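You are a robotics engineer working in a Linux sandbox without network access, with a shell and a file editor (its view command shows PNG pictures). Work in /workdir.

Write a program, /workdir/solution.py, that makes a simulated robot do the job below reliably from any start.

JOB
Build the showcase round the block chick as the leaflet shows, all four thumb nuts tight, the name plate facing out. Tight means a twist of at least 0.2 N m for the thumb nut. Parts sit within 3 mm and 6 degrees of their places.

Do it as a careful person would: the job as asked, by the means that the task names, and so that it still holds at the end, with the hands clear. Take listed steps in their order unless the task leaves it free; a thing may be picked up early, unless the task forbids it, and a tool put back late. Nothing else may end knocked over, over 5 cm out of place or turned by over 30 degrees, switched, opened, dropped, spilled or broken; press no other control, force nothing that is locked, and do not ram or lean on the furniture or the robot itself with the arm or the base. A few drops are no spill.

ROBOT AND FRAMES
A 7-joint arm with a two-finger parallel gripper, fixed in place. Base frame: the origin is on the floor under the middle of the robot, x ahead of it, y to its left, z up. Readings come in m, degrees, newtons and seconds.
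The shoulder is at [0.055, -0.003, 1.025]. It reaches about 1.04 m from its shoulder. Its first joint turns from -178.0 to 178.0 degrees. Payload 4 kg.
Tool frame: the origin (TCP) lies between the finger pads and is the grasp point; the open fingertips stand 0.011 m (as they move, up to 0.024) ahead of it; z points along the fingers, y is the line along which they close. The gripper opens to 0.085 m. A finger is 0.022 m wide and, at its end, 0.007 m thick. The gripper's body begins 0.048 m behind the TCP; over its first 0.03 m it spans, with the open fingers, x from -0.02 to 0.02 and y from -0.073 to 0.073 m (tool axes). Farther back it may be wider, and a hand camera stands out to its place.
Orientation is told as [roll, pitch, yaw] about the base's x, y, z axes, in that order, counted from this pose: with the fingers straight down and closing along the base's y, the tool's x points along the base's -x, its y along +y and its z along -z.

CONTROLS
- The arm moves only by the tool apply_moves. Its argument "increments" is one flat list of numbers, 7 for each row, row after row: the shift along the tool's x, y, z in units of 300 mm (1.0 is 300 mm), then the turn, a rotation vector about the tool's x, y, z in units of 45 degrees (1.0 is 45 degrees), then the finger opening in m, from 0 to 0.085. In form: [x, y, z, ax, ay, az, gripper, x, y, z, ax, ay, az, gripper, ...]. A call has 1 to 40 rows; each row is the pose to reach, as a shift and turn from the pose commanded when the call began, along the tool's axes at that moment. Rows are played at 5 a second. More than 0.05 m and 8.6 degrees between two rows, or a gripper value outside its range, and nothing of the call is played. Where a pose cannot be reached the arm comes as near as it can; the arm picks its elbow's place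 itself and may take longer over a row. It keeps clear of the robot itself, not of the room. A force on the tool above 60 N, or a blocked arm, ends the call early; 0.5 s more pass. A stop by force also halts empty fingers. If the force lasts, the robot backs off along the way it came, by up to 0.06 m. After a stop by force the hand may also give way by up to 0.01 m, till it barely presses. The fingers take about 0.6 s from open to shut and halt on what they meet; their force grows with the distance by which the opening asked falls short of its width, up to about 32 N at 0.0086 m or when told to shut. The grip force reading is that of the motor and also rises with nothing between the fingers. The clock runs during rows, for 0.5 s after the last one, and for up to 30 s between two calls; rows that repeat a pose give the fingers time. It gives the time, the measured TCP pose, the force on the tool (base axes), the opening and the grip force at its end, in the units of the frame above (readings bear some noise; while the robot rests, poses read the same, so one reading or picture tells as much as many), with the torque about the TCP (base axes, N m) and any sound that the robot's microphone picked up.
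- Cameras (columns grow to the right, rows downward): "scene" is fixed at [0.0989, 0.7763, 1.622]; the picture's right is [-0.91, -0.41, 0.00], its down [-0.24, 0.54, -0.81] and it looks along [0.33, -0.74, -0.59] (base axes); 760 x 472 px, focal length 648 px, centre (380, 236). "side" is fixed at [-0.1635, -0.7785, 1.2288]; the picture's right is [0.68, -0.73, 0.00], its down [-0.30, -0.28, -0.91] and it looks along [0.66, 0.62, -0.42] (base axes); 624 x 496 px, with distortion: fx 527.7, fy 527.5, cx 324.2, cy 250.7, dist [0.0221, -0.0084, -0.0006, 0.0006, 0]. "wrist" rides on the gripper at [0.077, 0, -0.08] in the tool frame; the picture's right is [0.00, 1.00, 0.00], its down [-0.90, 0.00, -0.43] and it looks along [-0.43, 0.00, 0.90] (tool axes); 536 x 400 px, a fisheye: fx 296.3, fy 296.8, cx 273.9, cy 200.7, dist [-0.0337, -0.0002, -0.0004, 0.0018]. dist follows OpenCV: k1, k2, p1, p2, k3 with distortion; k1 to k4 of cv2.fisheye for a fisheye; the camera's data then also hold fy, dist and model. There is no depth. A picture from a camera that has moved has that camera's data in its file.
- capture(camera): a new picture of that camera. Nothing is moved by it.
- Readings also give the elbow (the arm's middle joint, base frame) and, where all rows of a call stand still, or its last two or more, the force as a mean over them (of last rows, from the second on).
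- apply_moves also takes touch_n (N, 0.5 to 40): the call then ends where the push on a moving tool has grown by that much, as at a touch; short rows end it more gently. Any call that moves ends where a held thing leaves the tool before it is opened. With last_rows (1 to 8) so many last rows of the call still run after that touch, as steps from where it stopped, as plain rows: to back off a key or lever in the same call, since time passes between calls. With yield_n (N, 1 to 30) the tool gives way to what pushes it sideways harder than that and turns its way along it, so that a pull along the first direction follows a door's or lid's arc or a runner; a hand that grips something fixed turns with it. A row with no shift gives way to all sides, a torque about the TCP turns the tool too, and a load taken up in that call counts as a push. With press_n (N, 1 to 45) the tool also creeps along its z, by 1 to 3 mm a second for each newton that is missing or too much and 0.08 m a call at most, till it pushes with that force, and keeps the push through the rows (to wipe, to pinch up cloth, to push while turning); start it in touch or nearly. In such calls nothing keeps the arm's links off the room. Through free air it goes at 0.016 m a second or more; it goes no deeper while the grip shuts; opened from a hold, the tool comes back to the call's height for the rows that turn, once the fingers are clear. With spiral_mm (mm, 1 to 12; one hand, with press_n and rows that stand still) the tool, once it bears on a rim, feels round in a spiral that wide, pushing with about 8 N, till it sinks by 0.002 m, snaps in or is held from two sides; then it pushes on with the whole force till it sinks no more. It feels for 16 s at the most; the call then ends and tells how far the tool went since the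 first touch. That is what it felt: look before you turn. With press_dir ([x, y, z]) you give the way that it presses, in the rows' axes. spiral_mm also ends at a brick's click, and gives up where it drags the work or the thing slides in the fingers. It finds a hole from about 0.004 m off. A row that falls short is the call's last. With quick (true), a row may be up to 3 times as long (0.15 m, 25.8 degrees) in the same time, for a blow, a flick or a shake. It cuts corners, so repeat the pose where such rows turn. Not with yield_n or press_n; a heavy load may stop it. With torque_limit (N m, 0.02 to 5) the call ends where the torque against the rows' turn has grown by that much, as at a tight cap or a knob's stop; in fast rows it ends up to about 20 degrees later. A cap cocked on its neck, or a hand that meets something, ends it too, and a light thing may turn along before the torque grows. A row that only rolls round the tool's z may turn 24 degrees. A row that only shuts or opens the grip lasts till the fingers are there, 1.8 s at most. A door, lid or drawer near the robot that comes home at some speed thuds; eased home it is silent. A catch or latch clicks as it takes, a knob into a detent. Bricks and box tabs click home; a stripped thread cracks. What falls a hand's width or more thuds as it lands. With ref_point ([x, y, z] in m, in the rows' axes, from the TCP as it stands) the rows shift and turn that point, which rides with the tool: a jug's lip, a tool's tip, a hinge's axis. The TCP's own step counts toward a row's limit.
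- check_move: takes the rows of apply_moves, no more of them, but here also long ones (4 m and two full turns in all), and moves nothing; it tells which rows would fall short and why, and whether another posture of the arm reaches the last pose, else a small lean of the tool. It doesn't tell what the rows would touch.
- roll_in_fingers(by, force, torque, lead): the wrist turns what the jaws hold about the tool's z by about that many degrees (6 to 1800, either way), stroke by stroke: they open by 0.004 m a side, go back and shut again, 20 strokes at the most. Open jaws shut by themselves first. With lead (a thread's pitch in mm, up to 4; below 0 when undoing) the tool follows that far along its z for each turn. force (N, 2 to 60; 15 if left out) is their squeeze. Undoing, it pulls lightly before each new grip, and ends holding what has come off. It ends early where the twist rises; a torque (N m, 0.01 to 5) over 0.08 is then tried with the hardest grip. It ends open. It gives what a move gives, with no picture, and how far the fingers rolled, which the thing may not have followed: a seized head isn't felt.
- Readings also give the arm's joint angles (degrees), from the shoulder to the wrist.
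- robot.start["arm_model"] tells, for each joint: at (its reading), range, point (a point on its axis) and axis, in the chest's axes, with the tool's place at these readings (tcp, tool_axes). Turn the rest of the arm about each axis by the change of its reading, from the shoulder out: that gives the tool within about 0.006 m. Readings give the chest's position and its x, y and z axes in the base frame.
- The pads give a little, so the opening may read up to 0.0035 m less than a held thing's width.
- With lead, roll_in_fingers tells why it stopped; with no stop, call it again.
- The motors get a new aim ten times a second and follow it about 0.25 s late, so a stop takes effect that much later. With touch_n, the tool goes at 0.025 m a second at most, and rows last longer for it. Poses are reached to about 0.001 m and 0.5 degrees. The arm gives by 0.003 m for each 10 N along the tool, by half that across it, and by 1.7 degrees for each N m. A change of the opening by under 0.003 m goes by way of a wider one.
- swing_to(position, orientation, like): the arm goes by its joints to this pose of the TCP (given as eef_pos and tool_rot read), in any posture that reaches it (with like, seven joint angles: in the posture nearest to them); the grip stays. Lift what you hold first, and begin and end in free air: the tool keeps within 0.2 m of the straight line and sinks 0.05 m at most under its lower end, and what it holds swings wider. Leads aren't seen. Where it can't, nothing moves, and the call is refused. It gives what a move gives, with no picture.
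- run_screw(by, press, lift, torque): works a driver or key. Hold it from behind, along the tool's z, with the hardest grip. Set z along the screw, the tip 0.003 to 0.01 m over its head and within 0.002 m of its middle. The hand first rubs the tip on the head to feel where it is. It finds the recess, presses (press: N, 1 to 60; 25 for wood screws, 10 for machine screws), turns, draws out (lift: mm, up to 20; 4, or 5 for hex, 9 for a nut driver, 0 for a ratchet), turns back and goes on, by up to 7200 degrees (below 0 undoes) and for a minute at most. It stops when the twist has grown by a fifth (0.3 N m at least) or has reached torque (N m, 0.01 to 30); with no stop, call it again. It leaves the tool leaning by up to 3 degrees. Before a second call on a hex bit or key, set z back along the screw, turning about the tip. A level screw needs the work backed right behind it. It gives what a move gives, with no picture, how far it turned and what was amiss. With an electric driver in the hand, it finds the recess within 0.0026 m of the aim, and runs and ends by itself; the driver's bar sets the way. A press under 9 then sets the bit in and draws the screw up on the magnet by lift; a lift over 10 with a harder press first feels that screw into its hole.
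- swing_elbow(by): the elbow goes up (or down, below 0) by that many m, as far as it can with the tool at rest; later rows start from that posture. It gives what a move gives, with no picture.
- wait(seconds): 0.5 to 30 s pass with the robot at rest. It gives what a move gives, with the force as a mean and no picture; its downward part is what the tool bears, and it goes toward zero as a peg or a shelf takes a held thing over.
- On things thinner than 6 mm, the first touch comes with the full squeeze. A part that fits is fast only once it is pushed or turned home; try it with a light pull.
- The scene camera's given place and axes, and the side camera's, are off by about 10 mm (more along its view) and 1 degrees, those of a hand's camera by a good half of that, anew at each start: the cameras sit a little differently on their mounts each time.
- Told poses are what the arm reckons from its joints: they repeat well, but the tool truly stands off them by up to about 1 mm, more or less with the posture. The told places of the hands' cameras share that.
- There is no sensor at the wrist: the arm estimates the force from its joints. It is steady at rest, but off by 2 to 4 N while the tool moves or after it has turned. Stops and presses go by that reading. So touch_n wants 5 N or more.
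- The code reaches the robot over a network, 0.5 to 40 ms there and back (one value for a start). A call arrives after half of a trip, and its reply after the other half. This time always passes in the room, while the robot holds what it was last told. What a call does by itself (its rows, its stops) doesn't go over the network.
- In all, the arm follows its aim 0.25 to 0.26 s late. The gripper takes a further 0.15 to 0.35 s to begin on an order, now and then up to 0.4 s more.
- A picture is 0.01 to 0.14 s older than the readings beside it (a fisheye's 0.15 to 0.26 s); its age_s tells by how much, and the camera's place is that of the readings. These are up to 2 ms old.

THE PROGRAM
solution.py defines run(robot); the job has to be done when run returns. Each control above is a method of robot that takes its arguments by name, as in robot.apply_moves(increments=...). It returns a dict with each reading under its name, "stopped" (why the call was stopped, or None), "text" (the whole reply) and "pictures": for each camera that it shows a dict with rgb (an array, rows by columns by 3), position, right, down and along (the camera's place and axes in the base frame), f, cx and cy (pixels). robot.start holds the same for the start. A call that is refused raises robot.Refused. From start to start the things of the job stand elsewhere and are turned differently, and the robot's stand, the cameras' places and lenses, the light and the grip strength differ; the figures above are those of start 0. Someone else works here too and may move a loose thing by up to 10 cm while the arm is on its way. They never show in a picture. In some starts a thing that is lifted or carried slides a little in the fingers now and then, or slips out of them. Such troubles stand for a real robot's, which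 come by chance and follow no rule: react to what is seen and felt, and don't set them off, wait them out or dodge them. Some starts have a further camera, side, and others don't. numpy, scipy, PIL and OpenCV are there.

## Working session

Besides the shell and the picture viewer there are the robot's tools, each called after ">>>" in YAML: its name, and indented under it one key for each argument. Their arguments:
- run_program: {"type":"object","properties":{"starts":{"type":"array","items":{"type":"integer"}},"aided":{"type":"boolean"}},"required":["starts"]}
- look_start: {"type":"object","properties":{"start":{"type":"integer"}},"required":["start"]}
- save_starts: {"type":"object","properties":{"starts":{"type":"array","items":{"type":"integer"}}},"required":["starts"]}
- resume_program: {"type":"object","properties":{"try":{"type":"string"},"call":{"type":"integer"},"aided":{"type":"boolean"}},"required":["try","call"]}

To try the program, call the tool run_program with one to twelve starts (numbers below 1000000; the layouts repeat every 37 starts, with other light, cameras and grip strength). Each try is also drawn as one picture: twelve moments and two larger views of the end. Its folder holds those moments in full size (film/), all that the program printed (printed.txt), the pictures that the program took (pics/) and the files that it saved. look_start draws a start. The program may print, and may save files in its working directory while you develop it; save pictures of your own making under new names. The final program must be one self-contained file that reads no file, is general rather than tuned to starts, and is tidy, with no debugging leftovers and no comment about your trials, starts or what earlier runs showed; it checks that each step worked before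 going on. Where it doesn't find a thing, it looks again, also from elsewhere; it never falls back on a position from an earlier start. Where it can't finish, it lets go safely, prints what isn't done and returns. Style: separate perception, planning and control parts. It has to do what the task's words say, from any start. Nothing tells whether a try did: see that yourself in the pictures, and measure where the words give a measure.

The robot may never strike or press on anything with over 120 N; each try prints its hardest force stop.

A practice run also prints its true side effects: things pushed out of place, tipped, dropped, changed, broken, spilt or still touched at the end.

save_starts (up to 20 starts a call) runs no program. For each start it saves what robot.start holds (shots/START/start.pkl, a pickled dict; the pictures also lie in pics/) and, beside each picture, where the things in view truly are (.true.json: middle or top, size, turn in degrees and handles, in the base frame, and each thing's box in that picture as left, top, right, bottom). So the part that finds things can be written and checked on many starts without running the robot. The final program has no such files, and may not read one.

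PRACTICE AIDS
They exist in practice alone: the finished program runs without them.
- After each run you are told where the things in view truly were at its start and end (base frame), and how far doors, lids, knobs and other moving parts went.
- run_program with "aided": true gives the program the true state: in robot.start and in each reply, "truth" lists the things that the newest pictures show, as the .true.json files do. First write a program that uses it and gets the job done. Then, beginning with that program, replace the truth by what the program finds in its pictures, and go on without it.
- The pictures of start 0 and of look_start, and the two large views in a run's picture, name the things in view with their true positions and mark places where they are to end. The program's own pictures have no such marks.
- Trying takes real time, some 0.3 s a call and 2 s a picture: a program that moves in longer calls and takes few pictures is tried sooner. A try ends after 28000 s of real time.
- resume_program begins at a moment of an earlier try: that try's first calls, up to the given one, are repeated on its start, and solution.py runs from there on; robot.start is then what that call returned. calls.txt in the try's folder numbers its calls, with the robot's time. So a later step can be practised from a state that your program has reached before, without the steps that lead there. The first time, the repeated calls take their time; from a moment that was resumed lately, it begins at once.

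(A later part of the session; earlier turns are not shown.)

```bash
cd /workdir; cat src/35_scene.py; cat tmp/hook.py
```

```text
class Scene:
    """What is known of the table: the tray, its holders and the parts."""

    KIT = ((BASE, 1), (LID, 1), (TURNTABLE, 1), (POST, 4), (PANE, 4), (BEARING, 1), (CHICK, 1), (PLATE, 1), (NUT, 4))

    def __init__(self, tray):
        self.tray = Part(TRAY, tray)
        self.camera = Camera()
        self.calibrated = False
        self.parts, self.holders = [], []
        self.plate_back = tray[:3, 1]  # the way that the back of the name plate is taken to face

    @property
    def base(self):
        return self.all(BASE)[0]

    @property
    def things(self):
        return self.without(None)

    def without(self, part):
        return [self.tray, *self.holders, *(member for other in self.parts if other is not part for member in other.members)]

    def all(self, shape):
        return [part for part in self.parts if part.shape is shape]

    def missing(self):
        return [shape for shape, count in self.KIT if len(self.all(shape)) < count]

    def outside(self, points):
        """How far the points lie outside the mat (below 0: inside)."""
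        local = carry(inverse(self.tray.pose), points)[..., :2]
        return np.max(abs(local) - np.array(TRAY_HALF) * MM, -1)

    def ground(self, points):
        return self.tray.position[2] - MAT_OVER_TABLE * MM * (self.outside(points) > 2 * MM)

    def chart(self, views, cell=0.002, height=0.0):
        return Map(views, raised(self.tray.pose, height), np.array(TRAY_HALF) * MM + 0.14, cell)

    def calibrate(self, views):
        """Finds the tray, and the camera's mount and the mat's height from the big flat parts."""
        self.camera.balance(views)
        chart = Map(views, self.tray.pose, (0.62, 0.38), 0.004)
        self.tray.pose = chart.matches(TRAY, 1, np.arange(-15, 15.1, 1.5))[0][1]
        lid, turntable, base = (Part(shape, chart.matches(shape, 1)[0][1]) for shape in (LID, TURNTABLE, BASE))
        fit([lid, turntable, base], views, reaches=(12, 9, 6, 4, 3, 2), calibrate=True)
        for view in views:
            view.develop()
        self.tray.pose = pose([*self.tray.position[:2], lid.position[2]], self.tray.pose[:3, :3])
        fit([self.tray], views, [lid, turntable, base])
        self.calibrated = self.tray.recognised and sum(part.recognised for part in (lid, turntable, base)) >= 2

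    def take_stock(self, views):
        """Finds the parts that are still missing."""
        coarse, fine = self.chart(views, 0.004), self.chart(views)
        for shape, count in self.KIT:
            if len(self.all(shape)) < count:
                self.parts += self.find(shape, count - len(self.all(shape)), coarse if shape.radius > 0.07 else fine)

    def recalibrate(self, views):
        level = [part for part in self.parts if part.shape not in (NUT, CHICK, PLATE) and self.lies_flat(part)]
        before = level[0].position[2]
        fit(level, views, self.things, reaches=(3, 2, 2), calibrate=True)
        self.tray.pose = raised(self.tray.pose, level[0].position[2] - before)
        for part in self.parts:
            if part not in level:
                part.pose = raised(part.pose, level[0].position[2] - before)
                fit([part], views, self.things, reaches=(3, 2))

    def add_holders(self):
        self.holders = [Part(HOLDERS[part.shape], part.pose) for part in self.parts if part.shape in HOLDERS]

    def lies_flat(self, part):
        return tilt_of(part.pose) < 0.3 and abs(part.position[2] - self.tray.position[2]) < 0.5 * MM

    def find(self, shape, count, chart):
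        """Up to count parts of this shape that are not among the known ones."""
        found = []
        for score, place in chart.matches(shape, count + 7):
            if len(found) == count or score < 0.12:
                break
            if self.taken(Part(shape, place), found):
                continue
            turns = (0, 90, 180, 270) if shape in (BASE, CHICK) else (0, 22, 45, 67) if shape is POST else (0,)
            if shape is PLATE and place[:3, 1] @ self.plate_back < 0:
                turns = (180,)
            part = self.settle(shape, [place @ about("z", turn) for turn in turns], chart.views)
            if part.recognised and not self.taken(part, found):
                found.append(part)
        return found

    def taken(self, part, found=()):
        """Whether a find is only another sight of a known part."""
        for other in [*self.parts, *found]:
            local, bounds = carry(inverse(other.pose), part.middle)[:2], other.shape.solids[:, :4]
            if not other.held and np.all((local > bounds[:, ::2].min(0) - 5 * MM) & (local < bounds[:, 1::2].max(0) + 5 * MM)):
                return True
        return False

    def settle(self, shape, starts, views):
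        """The best fit from these starts: standing on the ground, or tipped where that agrees better."""
        def tried(place, errors, reaches):
            part = Part(shape, place)
            fit([part], views, self.things, errors, reaches)
            return part

        def merit(part, edges_due=1):
            return part.merit(edges_due) + 0.4 * marks_seen(part, views)

        def merit_tipped(part):
            return merit(part, 0.85 * flat.edges_seen)

        middle = pose(shape.height / 2 * UP)
        views = [view for view in views if shape.radius > 0.07 or unhidden(view, (starts[0] @ middle)[None, :3, 3], [])[0]] or views
        flat = max((tried(upright([*place[:2, 3], self.ground(place[:3, 3])], yaw_of(place)), FLAT, (6, 4, 2.5, 2))
                    for place in starts), key=merit)
        if len(views) < 2 or shape in (*HOLDERS, LID):
            return flat
        if shape is BASE:
            tipped = tried(flat.pose, NEARLY_FLAT, (4, 3, 2))
            return tipped if tilt_of(tipped.pose) > 0.5 and tipped.quality > flat.quality + 0.02 else flat
        if flat.quality > shape.agreement + 0.2 and not self.on_rim(flat):
            return flat
        tips = [np.eye(4)] + [about(axis, angle) for axis in "xy" for angle in (-30, 30)]
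        starts = [flat.pose @ about("z", turn) @ middle @ tip @ inverse(middle)
                  for turn in ((0, 90, 180, 270) if shape.repeat else (0,)) for tip in tips]
        rough = sorted((tried(place, LOOSE, (8, 5, 3)) for place in starts), key=merit_tipped)
        tipped = max((tried(part.pose, LOOSE, (4, 2.5, 2, 2)) for part in rough[-3:]), key=merit_tipped)
        return tipped if tilt_of(tipped.pose) > 5 and merit_tipped(tipped) > merit(flat) + 0.04 else flat

    def on_rim(self, part):
        return abs(self.outside(part.position) - 2 * MM) < part.shape.radius + 5 * MM

    def find_again(self, part, views):
        """Gives a part that was lost the pose at which the pictures show it; False if they don't."""
        self.parts.remove(part)
        if part.riders:
            found = self.find_build(part, views)
        elif part.shape.patches:
            found = self.find_tall(part, views)
        else:
            found = self.find(part.shape, 1, self.chart(views))
        self.parts.append(part)
        if found:
            part.pose, part.fallen = found[0].pose, found[0].fallen
        return bool(found)

    def find_tall(self, lost, views):
        """A post or a pane: one that stands or, given many pictures, one that leans or lies anyhow."""
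        def tried(place, errors=LOOSE, reaches=(8, 5, 3, 2, 2)):
            part = Part(shape, place, fallen=True)
            fit([part], views, self.things + rims, errors, reaches)
            return part

        def best_of(parts):
            edges_due = 0.8 * max(part.edges_seen for part in parts)
            return max(parts, key=lambda part: part.merit(edges_due))

        shape, thorough, rims = lost.shape, len(views) > 5, []
        for pane in self.all(PANE) if thorough and shape is PANE else []:
            pane.pose = best_of([tried(pane.pose @ about("x", lean), IN_RACK, (3, 2, 2)) for lean in (0, 4, -4)]).pose
        rims = [Part(PANE_RIM, pane.pose) for pane in self.all(PANE)]
        standing = self.find(shape, 1, self.chart(views))
        starts = [part.pose for part in standing]
        if thorough:
            tips = [about("z", turn) @ about("x", 22) @ about("z", spin - turn) for turn in range(0, 360, 45) for spin in (0, 45)]
            tops = [place for _, place in self.chart(views).matches(shape, 8) if shape is POST and not self.taken(Part(shape, place))]
            starts += [pivoted(place, tip, shape.height * UP) for place in tops[:1] for tip in tips]
            starts += Volume(views, self.tray.pose, shape, [each for part in self.parts for each in part.members]).matches(6)
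        if not starts:
            return []
        best = best_of([tried(place) for place in starts])
        for _ in range(12 * thorough):
            nudge = twist(RANDOM.normal(size=6) * np.repeat([3 * MM, 0.07], 3))
            best = best_of([best, tried(pivoted(best.pose, nudge, shape.height / 2 * UP), reaches=(5, 3, 2, 2))])
        ends = [best.pose, pivoted(best.pose, about("x", 180), shape.height / 2 * UP)]
        weights = (1, 1, 8 if abs(best.pose[2, 2]) > 0.5 else 0)
        best.pose = min(ends, key=lambda place: np.linalg.norm((place[:3, 3] - lost.home[:3, 3]) * weights))
        if standing and best.quality > 0.4 and mismatch(shape, standing[0].pose, best.pose) < 8 * MM:
            return standing
        return [best] if thorough and best.quality > 0.5 else []

    def find_build(self, base, views):
        """The base with what is mounted on it, sought by the lid where that is on."""
        shape, local = next((rider for rider in base.riders if rider[0] is LID), (BASE, np.eye(4)))
        trials = [base.at(place @ about("z", turn) @ inverse(local))
                  for _, place in self.chart(views, 0.004, local[2, 3]).matches(shape, 2) for turn in range(0, 360, 90)]
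        for trial in trials:
            fit([trial], views, self.things, FLAT, (9, 6, 4, 2.5, 2))
        best = max(trials, key=lambda trial: trial.quality)
        return [best] if best.recognised else []

    def confirm(self, part, view):
        """Follows the part in a new picture; False if it isn't about where it was."""
        trial = part.at(part.pose)
        fit([trial], [view], self.without(part), FLAT, (8, 5, 3, 2, 2))
        if trial.recognised and distance(trial.pose, part.pose) < 8 * MM:
            part.pose = trial.pose
            return True
        return False

    def sight(self, shape, local, view):
        """The pose at which the picture shows a shape that is to be at this place on the base; None if it doesn't."""
        place = self.base.pose @ local
        others = [thing for thing in self.things if thing.shape is not shape or distance(thing.pose, place) > 10 * MM]
        trials = [Part(shape, place @ pose((x * MM, y * MM, 0))) for x, y in ((0, 0), (2, 0), (0, 2), (-2, 0), (0, -2))]
        for trial in trials:
            fit([trial], [view], others, ON_BASE, (4, 3, 2, 2))
        best = max(trials, key=lambda trial: trial.quality - 0.04 * distance(trial.pose, place) / MM)
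        return best.pose if best.recognised and distance(best.pose, place) < 3.5 * MM else None

    def locate(self, seat, view):
        """The seat's pose as the picture shows it: by the things that guide the part in, else by the whole build.

        Rod tips are too small to be trusted unless the build is seen as well.
        """
        if self.confirm(self.base, view):
            place = self.by_guides(seat, view)
            return self.base.pose @ seat.local if place is None else place
        return None if any(shape is ROD_TIP for shape, _ in seat.guides) else self.by_guides(seat, view)

    def by_guides(self, seat, view):
        sights = [(self.sight(shape, local, view), (self.base.pose @ local)[:3, 3]) for shape, local in seat.guides]
        pairs = np.array([(expected, seen[:3, 3]) for seen, expected in sights if seen is not None])
        if not len(pairs):
            return None
        middles = pairs.mean(0)
        before, after = (pairs - middles).transpose(1, 0, 2)
        turn = np.degrees(np.sum(np.cross(before, after)[:, 2]) / (np.sum(before ** 2) + 1e-9))
        return upright(middles[1], turn) @ shifted(self.base.pose @ seat.local, -middles[0])


def see_in_hand(part, view, tool, others=()):
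    """The pose of a held part, which may have slid or turned between the pads; None if it can't be made out."""
    def tried(drop, turn, errors, reaches=(9, 6, 4, 2.5, 2, 2)):
        pads = backed(tool, -0.01)
        trial = part.at(raised(pads @ about("y", turn) @ inverse(pads) @ part.pose, -drop))
        fit([trial], [view], others, errors, reaches, tool[:3, :3])
        return trial

    def merit(trial):
        moved = distance(trial.pose, part.pose) / MM + np.linalg.norm(turn_between(trial.pose, part.pose))
        risen = max(0, trial.position[2] - part.position[2]) / MM
        return trial.merit(0.8 * firm.edges_seen) - 0.002 * moved - 0.02 * risen

    firm = best = tried(0, 0, FIRM, (5, 3, 2, 2))
    drops = np.arange(0, min(33, part.shape.height / MM), 4)
    for enough, errors, turns in ((0.88, SLID, (0,)), (0.65, HANGING, range(-24, 25, 6))):
        if merit(best) < enough and part.shape is not NUT:
            slid = max((tried(drop * MM, turn, errors) for drop in drops for turn in turns), key=merit)
            best = slid if merit(slid) > merit(best) + 0.1 else best
    return best.pose if merit(best) > 0.45 else None


def see_between_fingers(pane, view, others):
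    """The pose of a pane that stands on the mat between the fingers, somewhere along its length."""
    trials = [pane.at(pane.pose @ pose((x * MM, 0, 0))) for x in range(-28, 29, 4)]
    for trial in trials:
        fit([trial], [view], others, ON_EDGE, axes=pane.pose[:3, :3])
    edges_due = np.median([trial.edges_seen for trial in trials])
    return max(trials, key=lambda trial: trial.merit(edges_due) - 0.002 * distance(trial.pose, pane.pose) / MM).pose


# ---- DEV HOOK
import pickle, time, traceback
np.set_printoptions(precision=1, suppress=True, linewidth=200)
_L = open("log.txt", "w"); _B = {}; _n = [0, 0, 0]
_KEY = {"base": BASE, "lid": LID, "turntable": TURNTABLE, "post": POST, "pane": PANE, "bearing": BEARING, "plate": PLATE, "nut": NUT, "chick": CHICK}
class _Abort(BaseException): pass
def _log(*a):
    b = _B.get("b"); t = b.arm.reply.get("time_s", 0) if b else 0
    print(f"{t:6.1f} c{_n[1]}", *a, file=_L, flush=True)
def _p(m): return "None" if m is None else f"{m[:3,3]*1000} y{yaw_of(m):.1f} t{tilt_of(m):.1f}"
def _true(part):
    T = _B.get("truth") or []
    T = T["things"] if isinstance(T, dict) else T
    C = [t for t in T if any(k in t["name"] and s is part.shape for k, s in _KEY.items())]
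    if not C: return ""
    c = carry(part.pose, [0, {BASE: -0.01, CHICK: 0.004}.get(part.shape, 0), part.shape.height / 2])
    t = min(C, key=lambda t: np.linalg.norm(t["centre"] - c)); r = part.shape.repeat
    if part.shape is NUT and np.linalg.norm(t["centre"] - c) > 0.03: return ""
    return f"ERR{(c - t['centre'])*1000}" + (f" dy{(yaw_of(part.pose) - t['yaw'] + r/2) % r - r/2:.1f}" if r else "") + (f" TILT{t['tilt']}" if t["tilt"] else "")
class _Robot:
    def __init__(s, r): s.r = r; s.start = r.start; s.Refused = r.Refused
    def __getattr__(s, k):
        def f(**kw):
            _n[1] += 1
            try: r = getattr(s.r, k)(**kw)
            except s.Refused as e: _log("REFUSED", k, e); raise
            if r.get("truth"): _B["truth"] = r["truth"]
            if k != "capture":
                txt = r["text"]; snd = [l for l in txt.split("\n") if "sound" in l.lower() or "heard" in l.lower()]
                if r["stopped"] or snd or k != "apply_moves" or VERBOSE:
                    _log("   >", k[:5], len(kw.get("increments", [])) // 7, {a[:5]: b for a, b in kw.items() if a in ("by", "touch_n")}, np.array(r["eef_pos"]) * 1000, np.array(r["tool_rot"]), "F", np.array(r["contact_force"]), "Tz", r["wrist_torque"][2], f"o{r['opening']*1000:.1f} g{r['grasp_force']}", "J", np.round(r["joint angles"]).astype(int)[2:], f"e{r['elbow'][2]:.2f}", (r["stopped"] or "").replace("stopped in ", "").replace("the force on the tool changed by as much as was asked", "touch")[:60], snd or "", r.get("fingers rolled", ""))
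                if r.get("time_s", 0) > LIMIT: raise _Abort("time")
            return r
        return f
def _state(b):
    names = {s: k for k, s in _KEY.items()}
    return dict(parts=[(names[m.shape], m.pose, m is not p, m.held) for p in b.scene.parts for m in p.members], tray=b.scene.tray.pose, mount=b.scene.camera.mount, gains=b.scene.camera.gains,
                holders=[([k for k, s in _KEY.items() if HOLDERS.get(s) is p.shape][0], p.pose) for p in b.scene.holders], in_hand=b.arm.in_hand, tool=b.arm.tool, call=_n[1], filled=len(b.done))
def _wrap(cls, name, before=None, after=None):
    old = getattr(cls, name)
    def new(self, *a, **k):
        ctx = before(self, *a, **k) if before else None
        r = old(self, *a, **k)
        if after: after(self, r, ctx, *a, **k)
        return r
    setattr(cls, name, new)
def _look(b, v, ctx):
    import inspect
    who = [f.function for f in inspect.stack(0)[2:5] if f.function not in ("new", "<listcomp>", "<lambda>", "<genexpr>")][0]
    _n[0] += 1
    pic = dict(rgb=v.rgb, position=v.told[:3, 3], right=v.told[:3, 0], down=v.told[:3, 1], along=v.told[:3, 2], f=v.focal[0], fy=v.focal[1], cx=v.centre[0], cy=v.centre[1], dist=v.distortion)
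    pickle.dump(dict(pictures=dict(wrist=pic), arm=dict(opening=v.opening), truth=_B.get("truth"), state=_state(b)), open(f"v{_n[0]:03d}_{who}.pkl", "wb"))
_wrap(Builder, "look", after=_look)
_fit = fit; _last = []
def fit(parts, *a, **k):
    _fit(parts, *a, **k); _last.append(parts[0]); del _last[:-90]
def _q(m): return next((f"q{p.quality:.2f}/{p.edges_seen}" for p in _last if p.pose is m), f"best q{max(p.quality for p in _last):.2f}")
def _pre(self, part, *a): _last.clear(); return getattr(part, "pose", None)
_wrap(Scene, "confirm", _pre, lambda s, r, c, p, v: _log(f"  v{_n[0]} confirm", p.shape.name, r, _q(_last[-1].pose), "d", (_last[-1].position - c[:3, 3]) * 1000, _true(p)))
_wrap(Scene, "sight", _pre, lambda s, r, c, sh, local, v: _log(f"  v{_n[0]} sight", sh.name, _q(r), "NONE" if r is None else (r[:3, 3] - (s.base.pose @ local)[:3, 3]) * 1000, "" if r is None else _true(Part(sh, r))))
_sih = see_in_hand
def see_in_hand(part, view, tool, *a):
    _last.clear(); r = _sih(part, view, tool, *a)
    _log(f"  v{_n[0]} hand", part.shape.name, _q(r), f"n{len(_last)}", "NONE" if r is None else f"tool d{(r[:3, 3] - part.position) @ tool[:3, :3] * 1000} r{turn_between(inverse(tool) @ part.pose, inverse(tool) @ r)} " + _true(part.at(r)))
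    return r
_wrap(Builder, "tighten", after=lambda b, r, c: _log("   tight", r))
def _survey(b, r, ctx):
    _log("mount", b.scene.camera.mount[:3, 3] * 1000, turn_between(np.eye(4), b.scene.camera.mount), "tray", _p(b.scene.tray.pose))
    _B["truth"] = b.robot.start.get("truth")
    for p in b.scene.parts: _log("  survey", p.shape.name, _p(p.pose), f"q{p.quality:.2f}", _true(p))
_wrap(Builder, "survey", after=_survey)
_wrap(Builder, "search", lambda b, p, *a: _log("SEARCH", p.shape.name, _p(p.pose)), lambda b, r, c, p, *a: _log("FOUND", p.fallen, p.shape.name, _p(p.pose), _true(p)))
_wrap(Builder, "grasp", lambda b, p, g, o, *a: g is None or _log("GRASP", p.shape.name, f"lean {tilt_of(g @ DOWN):.0f} at", g[:3, 3] * 1000, f"open {o*1000:.0f}"), lambda b, r, c, p, *a: _log("   held", f"{b.arm.opening*1000:.1f} g{b.arm.reply['grasp_force']}"))
_wrap(Builder, "sink", after=lambda b, r, c, p, level, *a: _log(f"   sink to {level*1000:.1f}: {r*1000:.1f}"))
_wrap(Builder, "lower", after=lambda b, r, c, p, *a: _log("   lower", r, p.shape.name, "" if not r or not _B["probe"].any() else f"probe in tool {(c[:3, :3] @ np.append(_B['probe'], 0)) @ b.arm.tool[:3, :3]}"), before=lambda b, p, place, *a: place)
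_B["probe"] = np.zeros(2)
class _Probes(list):
    def __iter__(s):
        for p in list.__iter__(s): _B["probe"] = np.array(p); yield p
PROBES = _Probes(PROBES)
_bp = best_pinch
def best_pinch(scene, part, targets, *a):
    r = _bp(scene, part, targets, *a)
    if r is None: _log("PINCH none", *a); return r
    place, b, af, o = r; tool = place @ b
    _log(f"PINCH tip", backed(af, -0.0235)[:3, 3] * 1000, f"lean {tilt_of(af @ DOWN):.0f} askew {np.linalg.norm(turn_between(b, af)):.0f} tilt {tilt_of(tool @ DOWN):.0f} roll {roll_of(tool):.0f} open {o*1000:.0f}")
    return r
for _name in ("pick_up", "regrip"): _wrap(Builder, _name, lambda b, *a, _name=_name: (globals().update(VERBOSE=True), _log(_name.upper())), lambda *a: globals().update(VERBOSE=False))
_sbf = see_between_fingers
def see_between_fingers(part, view, *a):
    _last.clear(); r = _sbf(part, view, *a)
    _log(f"  v{_n[0]} between", _q(r), "d", carry(inverse(part.pose), r[:3, 3]) * 1000, _true(part.at(r))); return r
_wrap(Builder, "relocate", lambda b, p: _log("RELOCATE", p.shape.name))
_wrap(Builder, "set_down", lambda b, *a: _log("SET DOWN"))
_wrap(Builder, "hover", after=lambda b, r, c, *a: _log("   hover", _p(r), "tool tilt", round(tilt_of(b.arm.tool @ DOWN)), "J", np.round(b.arm.reply["joint angles"]).astype(int)))
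_wrap(Builder, "mount", lambda b, p, s: _log("MOUNT", p.shape.name, f"cpu {time.process_time():.0f} real {time.time() - _B['t0']:.0f}"))
_wrap(Arm, "swing", lambda a, room, goal: _log("SWING", _p(goal), _p(a.tool)))
_wrap(Builder, "__init__", after=lambda b, *a: _B.update(b=b))
for _name in ("turn_nut", "screw"):
    _wrap(Builder, _name, lambda b, *a: (globals().update(VERBOSE=True), _log("SCREW", _p(b.arm.tool), _p(a[0].pose) if isinstance(a[0], Part) else _p(a[1])))[0], lambda *a: globals().update(VERBOSE=False))
_print = print
def print(*a, **k):
    if "file" not in k:
        _log("PRINT", *a); _n[2] += "trying again" in str(a)
        if _n[2] > SETBACKS: raise _Abort("setbacks")
    _print(*a, **k)
_run = run
def run(robot):
    _B["t0"] = time.time()
    try: _run(_Robot(robot))
    except _Abort as e: _log("ABORT", e); _print("ABORT", e)
    except Exception: _log(traceback.format_exc()); raise
    _log("END real", round(time.time() - _B["t0"]))
VERBOSE, LIMIT, SETBACKS = False, 1900, 12
```

```bash
cd /workdir; cat src/30_perception.py
```

```text
# ======================================================================== perception

MAT_COLOUR = np.array([84.0, 106.0, 132.0])
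NOMINAL_MAT_HEIGHT = 0.75

# Expected errors of a pose: its shift along (m) and its turn about (degrees) the three axes.
FLAT = (0.01, 0.01, 1e-5, 1e-3, 1e-3, 10)
LOOSE = (0.01, 0.01, 0.005, 15, 15, 15)
NEARLY_FLAT = (0.01, 0.01, 0.001, 0.7, 0.7, 10)
IN_RACK = (0.003, 0.003, 3e-4, 1, 1, 0.5)
ON_EDGE = (0.003, 5e-4, 3e-4, 0.5, 0.05, 0.5)
ON_BASE = (1e-3, 1e-3, 1e-5, 1e-3, 1e-3, 1)
# The same for a held part, along the tool's axes.
FIRM = (1e-3, 2e-4, 3e-4, 0.2, 0.3, 0.5)
SLID = (1.5e-3, 2e-4, 4e-3, 0.3, 2, 0.7)
HANGING = (2e-3, 1e-3, 4e-3, 2, 5, 1)


class Part:
    """A thing at a pose. riders: the shapes that are mounted on it, each with its pose in the part's frame."""

    def __init__(self, shape, place, riders=(), held=False, fallen=False):
        self.shape, self.pose, self.riders, self.held, self.fallen = shape, place, list(riders), held, fallen
        self.quality, self.edges_seen = 0.0, 0
        self.home, self.pinches = place, []  # where it last stood, and the tool poses that were tried on it after a fall

    def at(self, place):
        return Part(self.shape, place, self.riders, self.held, self.fallen)

    @property
    def edges(self):
        return self.shape.held_edges if self.held else self.shape.fallen_edges if self.fallen else self.shape.edges

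    @property
    def members(self):
        return [self, *(Part(shape, self.pose @ local) for shape, local in self.riders)]

    @property
    def position(self):
        return self.pose[:3, 3]

    @property
    def middle(self):
        return carry(self.pose, self.shape.height / 2 * UP)

    @property
    def recognised(self):
        return self.quality >= (0.42 if self.riders else self.shape.agreement)

    def merit(self, edges_due):
        """The share of its edges that were found, less where the pose hides some that ought to show."""
        return self.quality * min(1, self.edges_seen / max(1, edges_due))


class Camera:
    """What all pictures of the wrist camera share: the error of its mount and its colour balance."""

    def __init__(self):
        self.mount = np.eye(4)
        self.gains = np.ones(3, np.float32)

    def balance(self, views):
        pixels = np.vstack([view.rgb[view.colour("blue") > 0.9] for view in views])
        if len(pixels) > 1000:
            self.gains = (MAT_COLOUR / np.median(pixels, 0)).astype(np.float32)
        for view in views:
            view.develop()


class View:
    """A picture of the wrist camera, a fisheye."""

    def __init__(self, picture, camera, opening):
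        self.camera, self.rgb = camera, picture["rgb"]
        left, _, right = np.linalg.svd(np.array([picture["right"], picture["down"], picture["along"]], float).T)
        self.told = pose(picture["position"], left @ right)
        self.focal = np.array([picture["f"], picture.get("fy", picture["f"])])
        self.centre = np.array([picture["cx"], picture["cy"]])
        self.distortion = np.array(picture["dist"])
        self.opening = opening
        self.develop()

    @property
    def frame(self):
        return self.told @ self.camera.mount

    def develop(self):
        rgb = np.float32(self.rgb) * self.camera.gains
        self.image = np.dstack([rgb, 400 * (rgb[..., 1] - rgb[..., 2]) / (rgb.sum(2) + 60)])
        self.colours = {}
        self.free = self.clear_of_fingers()

    def clear_of_fingers(self):
        free = np.zeros(self.rgb.shape[:2], np.uint8)
        cv2.circle(free[:-6], tuple(int(c) for c in self.centre), 295, 1, -1)
        axes = np.array([[0, 1, 0], np.cross(CAMERA_AXIS, [0, 1, 0]), CAMERA_AXIS]).T
        tool = self.told @ inverse(pose(CAMERA_PLACE, axes))
        for corners in hand_corners(self.opening, self.opening)[:4].reshape(-1, 8, 3):
            cv2.fillConvexPoly(free, cv2.convexHull(self.project(carry(tool, corners)).astype(np.int32)), 0)
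        return cv2.erode(free, np.ones((7, 7)), borderValue=0).astype(np.float32)

    def project(self, points):
        local = carry(inverse(self.frame), points)
        radius = np.hypot(local[..., 0], local[..., 1]) + 1e-12
        angle = np.arctan2(radius, local[..., 2])
        bent = angle * np.polyval([*self.distortion[::-1], 1], np.minimum(angle, 1.3) ** 2)
        return self.centre + self.focal * local[..., :2] * (bent / radius)[..., None]

    def colour(self, name):
        """How well each pixel has the named colour, from 0 to 1."""
        if name not in self.colours:
            red, green, blue, _ = cv2.split(cv2.GaussianBlur(self.image, (0, 0), 0.6))
            total = red + green + blue + 20
            redness, yellowness = (red - green) / total, (green - blue) / total
            grey = ramp(np.hypot(redness + 0.007, yellowness), 0.04, 0.02)
            self.colours[name] = {
                "blue": lambda: ramp(yellowness, -0.025, -0.05) * ramp(redness, 0, -0.025),
                "dark": lambda: grey * ramp(total, 460, 380),
                "white": lambda: grey * ramp(total, 360, 440),
                "brown": lambda: ramp(abs(redness - 0.11), 0.07, 0.045) * ramp(abs(yellowness - 0.09), 0.07, 0.05),
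                "gold": lambda: ramp(yellowness, 0.1, 0.14) * ramp(yellowness - redness, 0.03, 0.07),
                "red": lambda: ramp(redness - yellowness, 0.1, 0.2),
                "mint": lambda: ramp(redness, -0.01, -0.025) * ramp(yellowness, -0.03, -0.01) * ramp(total, 460, 580),
                "green": lambda: ramp(abs(redness + 0.095), 0.078, 0.05) * ramp(yellowness, -0.03, -0.005) * ramp(total, 250, 330),
            }[name]().astype(np.float32)
        return self.colours[name]


def sample(image, pixels, how=cv2.INTER_LINEAR):
    pixels = np.float32(pixels)
    if pixels.ndim == 2:
        return sample(image, pixels[None], how)[0]
    return cv2.remap(image, pixels[..., 0], pixels[..., 1], how)


def pierced(solids, eye, points, beyond=False):
    """Which of the lines from the eye to the points (or on beyond them) pass through one of the solids."""
    way = (points - eye + 1e-9)[:, None]
    lower, upper = (solids[:, 0:6:2] - eye) / way, (solids[:, 1:6:2] - eye) / way
    enter, leave = np.minimum(lower, upper).max(2), np.maximum(lower, upper).min(2)
    offset = eye[:2] - (solids[:, 0:4:2] + solids[:, 1:4:2]) / 2
    square = np.sum(way[..., :2] ** 2, 2)
    nearest = -np.sum(way[..., :2] * offset, 2) / square
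    spare = nearest ** 2 - (np.sum(offset ** 2, 1) - ((solids[:, 1] - solids[:, 0]) / 2) ** 2) / square
    half = np.where(solids[:, 6] > 0, np.sign(spare) * np.sqrt(abs(spare)), np.inf)
    enter, leave = np.maximum(enter, nearest - half), np.minimum(leave, nearest + half)
    return np.any((enter < leave) & (beyond | (enter < 1)), 1)


def unhidden(view, points, parts):
    eye = view.frame[:3, 3]
    shown = sample(view.free, view.project(points)) > 0.99
    for part in parts:
        if shown.any() and (part.held or not part.shape.clear):
            back = inverse(part.pose)
            shown[shown] = ~pierced(part.shape.solids, carry(back, eye), carry(back, points[shown]))
    return shown


def visible_edges(view, part, others):
    edges, eye = part.edges, carry(inverse(part.pose), view.frame[:3, 3])
    sight = eye - edges[:, :3]
    first, second = (np.sum(sight * edges[:, k:k + 3], 1) / np.linalg.norm(sight, axis=1) for k in (3, 6))
    shows = (first * second < 0) | ((first > 0) & (edges[:, 13] > 0))
    edges = edges[shows & (np.hypot(first, second) > (0.05 if part.held else 0.25))]
    if len(edges) and part.shape.one_colour:
        edges = edges[~pierced(part.shape.solids, eye, edges[:, :3] + 1.5 * MM * (edges[:, 3:6] + edges[:, 6:9]), True)]
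    if len(edges):
        sight = eye - edges[:, :3]
        lifted = edges[:, :3] + 1.5 * MM * sight / np.linalg.norm(sight, axis=1)[:, None] + 0.2 * MM * edges[:, 6:9]
        edges = edges[unhidden(view, carry(part.pose, lifted), {part, *others})]
    return edges


def measure_edges(view, part, others, reach):
    """Seeks the part's edges within reach pixels of where they are expected.

    Gives for each visible sample its point, the pixels that it moves across the edge for each metre
    along the base's axes, and how many pixels off the edge lies (nan where there is none).
    """
    edges = visible_edges(view, part, others)
    if not len(edges):
        return np.zeros((0, 3)), np.zeros((0, 3)), np.zeros(0)
    points, axes = carry(part.pose, edges[:, :3]), part.pose[:3, :3]
    pixels = view.project(points)
    slopes = np.stack([view.project(points + 1e-5 * step) - pixels for step in np.eye(3)], 2) / 1e-5
    along = np.einsum("nij,nj->ni", slopes, np.cross(edges[:, 3:6], edges[:, 6:9]) @ axes.T)
    along /= np.linalg.norm(along, axis=1)[:, None] + 1e-9
    across = along[:, ::-1] * (-1, 1)
    across *= np.sign(np.einsum("ni,nij,nj->n", across, slopes, edges[:, 6:9] @ axes.T))[:, None]
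    steps = np.arange(-reach - 1, reach + 1.01, 0.5)
    line = pixels[:, None] + steps[:, None] * across[:, None]
    profile = sum(sample(view.image, line + k * along[:, None], cv2.INTER_CUBIC) for k in (-1, 0, 1)) / 3
    change, mix, steps = profile[:, :-2] - profile[:, 2:], edges[:, 9:13], steps[1:-1]
    fall = np.where(mix.any(1)[:, None], np.einsum("nsc,nc->ns", change, mix), 0.6 * np.linalg.norm(change, axis=2))
    peaks = (fall[:, 1:-1] >= fall[:, :-2]) & (fall[:, 1:-1] >= fall[:, 2:])
    best = 1 + np.argmax(peaks * fall[:, 1:-1] * np.exp(-0.5 * (steps[1:-1] / reach) ** 2), 1)
    before, peak, after = (fall[np.arange(len(edges)), best + k] for k in (-1, 0, 1))
    offsets = steps[best] + 0.25 * (before - after) / np.minimum(before - 2 * peak + after, -1e-6)
    found = (peak > 4) & (peak >= before) & (peak >= after)
    return points, np.einsum("ni,nij->nj", across, slopes), np.where(found, offsets, np.nan)


def marks_seen(part, views):
    """How well the part's marks show their colour, from 0 to 1."""
    if not part.shape.marks:
        return 0
    colour, points = part.shape.marks
    points = carry(part.pose, np.array(points) * MM)
    values = np.concatenate([sample(view.colour(colour), view.project(points))[unhidden(view, points, [part])] for view in views])
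    return values.sum() / (len(values) + 1)


def lettering(plate, view):
    """The share of dark print on the front of the name plate."""
    x, z = np.meshgrid(np.arange(-26, 26, 0.5), np.arange(9, 24, 0.5))
    face = carry(plate.pose, np.stack([x, 0 * x - 2.3, z], -1) * MM)
    brightness = sample(view.image, view.project(face))[..., :2].sum(2)
    return np.mean(brightness < 0.82 * np.percentile(brightness, 75, axis=0))


def twist(values):
    return pose(values[:3], Rotation.from_rotvec(values[3:6]).as_matrix())


def robust_solution(jacobian, offsets, weights, spread, so_far, scale):
    step = np.zeros(len(spread))
    for _ in range(5):
        weighted = jacobian.T * weights / (1 + ((offsets - jacobian @ step) / scale) ** 2)
        step = np.linalg.solve(weighted @ jacobian + np.diag(spread ** -2.0), weighted @ offsets - so_far / spread ** 2)
    return step


def fit(parts, views, others=(), errors=FLAT, reaches=(6, 4, 2.5, 2), axes=np.eye(3), calibrate=False):
    """Moves the parts till their edges agree with the pictures, and notes each one's share of edges found.

    errors hold along the given axes. With calibrate, the camera's mount and the parts' common height are fitted too.
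    """
    to_radians = np.array([1, 1, 1, *np.radians([1, 1, 1])])
    shared = np.array([0.005] * 3 + [0.01] * 3 + [0.02]) * (1 if calibrate else 1e-6)
    posture = np.array([5e-4] * 3 + [1e-3] * 3) * (1 if len(views) > 1 else 1e-4)
    spread = np.concatenate([np.tile(errors * to_radians, len(parts)), np.tile(posture, len(views)), shared])
    so_far, first_view = np.zeros(len(spread)), 6 * len(parts)
    for reach in reaches:
        rows, owners = [], []
        members = [(p, member) for p, part in enumerate(parts) for member in part.members]
        for p, member in members:
            for v, view in enumerate(views):
                points, slopes, offsets = measure_edges(view, member, [*(each for _, each in members), *others], reach)
                eye, eye_axes = view.frame[:3, 3], view.frame[:3, :3]
                row = np.zeros((len(points), len(spread) + 2))
                row[:, 6 * p:6 * p + 6] = np.hstack([slopes @ axes, np.cross(points - parts[p].position, slopes) @ axes])
                row[:, -9:-3] = -np.hstack([slopes @ eye_axes, np.cross(points - eye, slopes) @ eye_axes])
                row[:, first_view + 6 * v:first_view + 6 * v + 6] = row[:, -9:-3]
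                row[:, -3], row[:, -2], row[:, -1] = slopes[:, 2], offsets, 4 * min(1, 25 / max(1, len(points)))
                rows.append(row)
                owners += [p] * len(points)
        rows, owners = np.vstack(rows), np.array(owners)
        found = rows[np.isfinite(rows[:, -2])]
        step = robust_solution(found[:, :-2], found[:, -2], found[:, -1], spread, so_far, reach / 4)
        step_of_parts = step[:first_view].reshape(-1, 6)
        so_far[:first_view] += step[:first_view]
        so_far[-7:] += step[-7:]
        agree = np.nan_to_num(abs(rows[:, -2] - rows[:, :-2] @ step), nan=9) < 1
        for p, (part, values) in enumerate(zip(parts, step_of_parts)):
            turn = twist(np.concatenate([axes @ values[:3], axes @ values[3:]]))
            part.pose = pose(part.position + turn[:3, 3] + step[-1] * UP, turn[:3, :3] @ part.pose[:3, :3])
            part.edges_seen = np.sum(owners == p)
            part.quality = agree[owners == p].sum() / max(12, part.edges_seen)
        if calibrate:
            views[0].camera.mount = views[0].camera.mount @ twist(step[-7:-1])


class Map:
    """The table from above: the mean of what the pictures show at a given height over each cell."""

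    def __init__(self, views, frame, half, cell=0.002):
        self.views, self.frame, self.cell = views, frame, cell
        x, y = np.meshgrid(*(np.arange(-h, h, cell) for h in half))
        self.cells = carry(frame, np.stack([x, y, 0 * x], -1))
        self.layers = {}

    def layer(self, colour, height):
        if (colour, height) not in self.layers:
            points, total, weight = self.cells + height * MM * UP, 0, 1e-6
            for view in self.views:
                pixels = view.project(points)
                share = sample(view.free, pixels) / np.sum((points - view.frame[:3, 3]) ** 2, 2)
                total, weight = total + share * sample(view.colour(colour), pixels), weight + share
            self.layers[colour, height] = np.float32(total / weight)
        return self.layers[colour, height]

    def matches(self, shape, count, yaws=None):
        """The poses at which the shape's pattern fits best, with their scores, the best first."""
        half = int((shape.radius + 0.02) / self.cell)
        x, y = np.meshgrid(*[np.arange(-half, half + 1) * self.cell / MM] * 2)
        if yaws is None:
            yaws = np.arange(0, max(1, shape.repeat), np.clip(np.degrees(1.5 * self.cell / shape.radius), 2.5, 15))
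        best, best_yaw = np.full(self.cells.shape[:2], -1.0), np.zeros(self.cells.shape[:2])
        for yaw in yaws:
            cos, sin, score = np.cos(np.radians(yaw)), np.sin(np.radians(yaw)), 0
            for colour, height, weight, region in shape.pattern:
                kernel = np.float32(region(cos * x + sin * y, cos * y - sin * x))
                score = score + cv2.filter2D(self.layer(colour, height), -1, kernel * weight / kernel.sum(),
                                             borderType=cv2.BORDER_CONSTANT)
            best_yaw[score > best] = yaw
            best = np.maximum(best, score)
        found = []
        for _ in range(count):
            cell = np.unravel_index(best.argmax(), best.shape)
            found.append((best[cell], upright(self.cells[cell], yaw_of(self.frame) + best_yaw[cell])))
            best[np.linalg.norm(self.cells - self.cells[cell], axis=2) < 0.022] = -1
        return found


class Volume:
    """The space over the tray: how well the pictures agree that each cell lies in a patch of a shape's colour.

    What the known parts account for is left out.
    """

    CELL = 3 * MM

    def __init__(self, views, tray, shape, known):
        colour, width = shape.patches
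        bounds = (-TRAY_HALF[0] - 70, TRAY_HALF[0] + 70), (-TRAY_HALF[1] - 70, TRAY_HALF[1] + 45), (-12, 140)
        axes = [np.arange(low * MM, high * MM, self.CELL) for low, high in bounds]
        self.shape, self.origin = shape, tray @ pose([axis[0] for axis in axes])
        cells = carry(tray, np.stack(np.meshgrid(*axes, indexing="ij"), -1)).reshape(len(axes[0]), -1, 3)
        known = np.vstack([carry(part.pose, part.shape.fallen_edges[:, :3]) for part in known])
        total, weight = 0, 7
        for view in views:
            patches, free = cv2.morphologyEx(view.colour(colour), cv2.MORPH_TOPHAT, np.ones((width, width))), view.free.copy()
            for pixel in view.project(known).astype(int).tolist():
                cv2.circle(free, pixel, 7, 0, -1)
            pixels = view.project(cells)
            share = sample(free, pixels) / np.sum((cells - view.frame[:3, 3]) ** 2, 2)
            total, weight = total + share * sample(patches, pixels), weight + share
        self.values = np.float32(total / weight).reshape([len(axis) for axis in axes]) ** 2

    def score(self, values, edges, turns, middles):
        """How sharply the colour ends at the edges of the shape's upper faces, at each of the poses."""
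        middle, axes = self.shape.height / 2 * UP, turns.as_matrix().transpose(0, 2, 1)
        faces, outwards = np.vstack([edges[:, 3:6], edges[:, 6:9]]), np.vstack([edges[:, 6:9], edges[:, 3:6]])
        contrast = 0
        for sign, offset in ((1, -MM if self.shape.clear else -3 * MM), (-1, 7 * MM)):
            points = (np.tile(edges[:, :3], (2, 1)) - middle + offset * outwards) @ axes + middles[:, None]
            cells = np.moveaxis(np.int32(points / self.CELL + 0.5), -1, 0)
            contrast = contrast + sign * values.flat[np.ravel_multi_index(cells, values.shape, "clip")]
        weights = ramp(axes[..., 2] @ faces.T, *((-0.6, 0.3) if self.shape.clear else (0.2, 0.8)))
        lowest = np.min(axes[..., 2] @ (self.shape.corners - middle).T, 1) + middles[:, 2]
        return np.sum(weights * contrast, 1) / np.sqrt(weights.sum(1) + 1) * ramp(lowest, -0.01, 0) * ramp(lowest, 0.07, 0.04)

    def matches(self, count):
        """The poses that score best, by a random search that goes on from the best of each round."""
        shape, trials = self.shape, 30000
        edges, middle = RANDOM.permutation(shape.fallen_edges)[:64], shape.height / 2 * UP
        blurred = gaussian_filter(self.values, 1.2)
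        odds = np.maximum(blurred - gaussian_filter(self.values, 4), 0).ravel().astype(float) ** 2 + 1e-12
        cells = np.unravel_index(RANDOM.choice(odds.size, trials, p=odds / odds.sum()), blurred.shape)
        turns = Rotation.from_quat(RANDOM.normal(size=(trials, 4)))
        middles = np.transpose(cells) * self.CELL - turns.apply(RANDOM.choice(edges[:, :3], trials) - middle)
        for values, kept, stride in ((blurred, 3000, 10), (blurred, 1000, 5), (self.values, 300, 2.5)):
            scores = self.score(values, edges, turns, middles)
            best = np.argsort(-scores)[:kept]
            turns, middles, scores = turns[best], middles[best], scores[best]
            for _ in range(25):
                steps = RANDOM.normal(size=(kept, 6)) * stride * RANDOM.random((kept, 1))
                tried = Rotation.from_rotvec(1.5 * steps[:, 3:], degrees=True) * turns, middles + steps[:, :3] * MM
                gain = np.maximum(self.score(values, edges, *tried) - scores, 0)
                turns[gain > 0], middles[gain > 0], scores = tried[0][gain > 0], tried[1][gain > 0], scores + gain
        found = []
        for k in np.argsort(-scores):
            place = self.origin @ pose(middles[k], turns[k].as_matrix()) @ pose(-middle)
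            if len(found) < count and all(mismatch(shape, place, other) > 10 * MM for other in found):
                found.append(place)
        return found


def mismatch(shape, first, second):
    """How far apart the corners of a shape are at two poses, whichever corner is taken for which."""
    return cKDTree(carry(first, shape.corners)).query(carry(second, shape.corners))[0].max()


def rough_tray(picture):
    """The tray's pose to within some centimetres, from the blue of its mat in a fixed camera's picture."""
    x, y = np.meshgrid(*[np.arange(-1.1, 1.1, 0.005)] * 2)
    cells = np.stack([x, y, 0 * x + NOMINAL_MAT_HEIGHT], -1)
    local = (cells - picture["position"]) @ np.array([picture["right"], picture["down"], picture["along"]]).T
    pixels = local[..., :2] / np.maximum(local[..., 2:], 1e-3) * picture["f"] + (picture["cx"], picture["cy"])
    red, green, blue = cv2.split(sample(cv2.GaussianBlur(np.float32(picture["rgb"]), (0, 0), 1), pixels))
    total = red + green + blue + 30
    mat = cells[((blue - red) / total > 0.09) & ((blue - green) / total > 0.03)]
    options = []
    for yaw in np.arange(0, 180, 1.5):
        turned = carry(about("z", -yaw), mat)
        counts = np.histogram2d(turned[:, 0], turned[:, 1], bins=320, range=[(-1.6, 1.6)] * 2)[0]
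        size = (TRAY_HALF[1] // 5 - 1, TRAY_HALF[0] // 5)
        cover = cv2.GaussianBlur(cv2.boxFilter(np.float32(counts), -1, size, normalize=False), (0, 0), 1.5)
        middle = np.array(np.unravel_index(cover.argmax(), cover.shape)) * 0.01 - 1.595
        options.append((cover.max(), about("z", yaw) @ pose((*middle, NOMINAL_MAT_HEIGHT))))
    tray = max(options, key=lambda option: option[0])[1]
    return tray if tray[:2, 1] @ tray[:2, 3] > 0 else tray @ about("z", 180)
```

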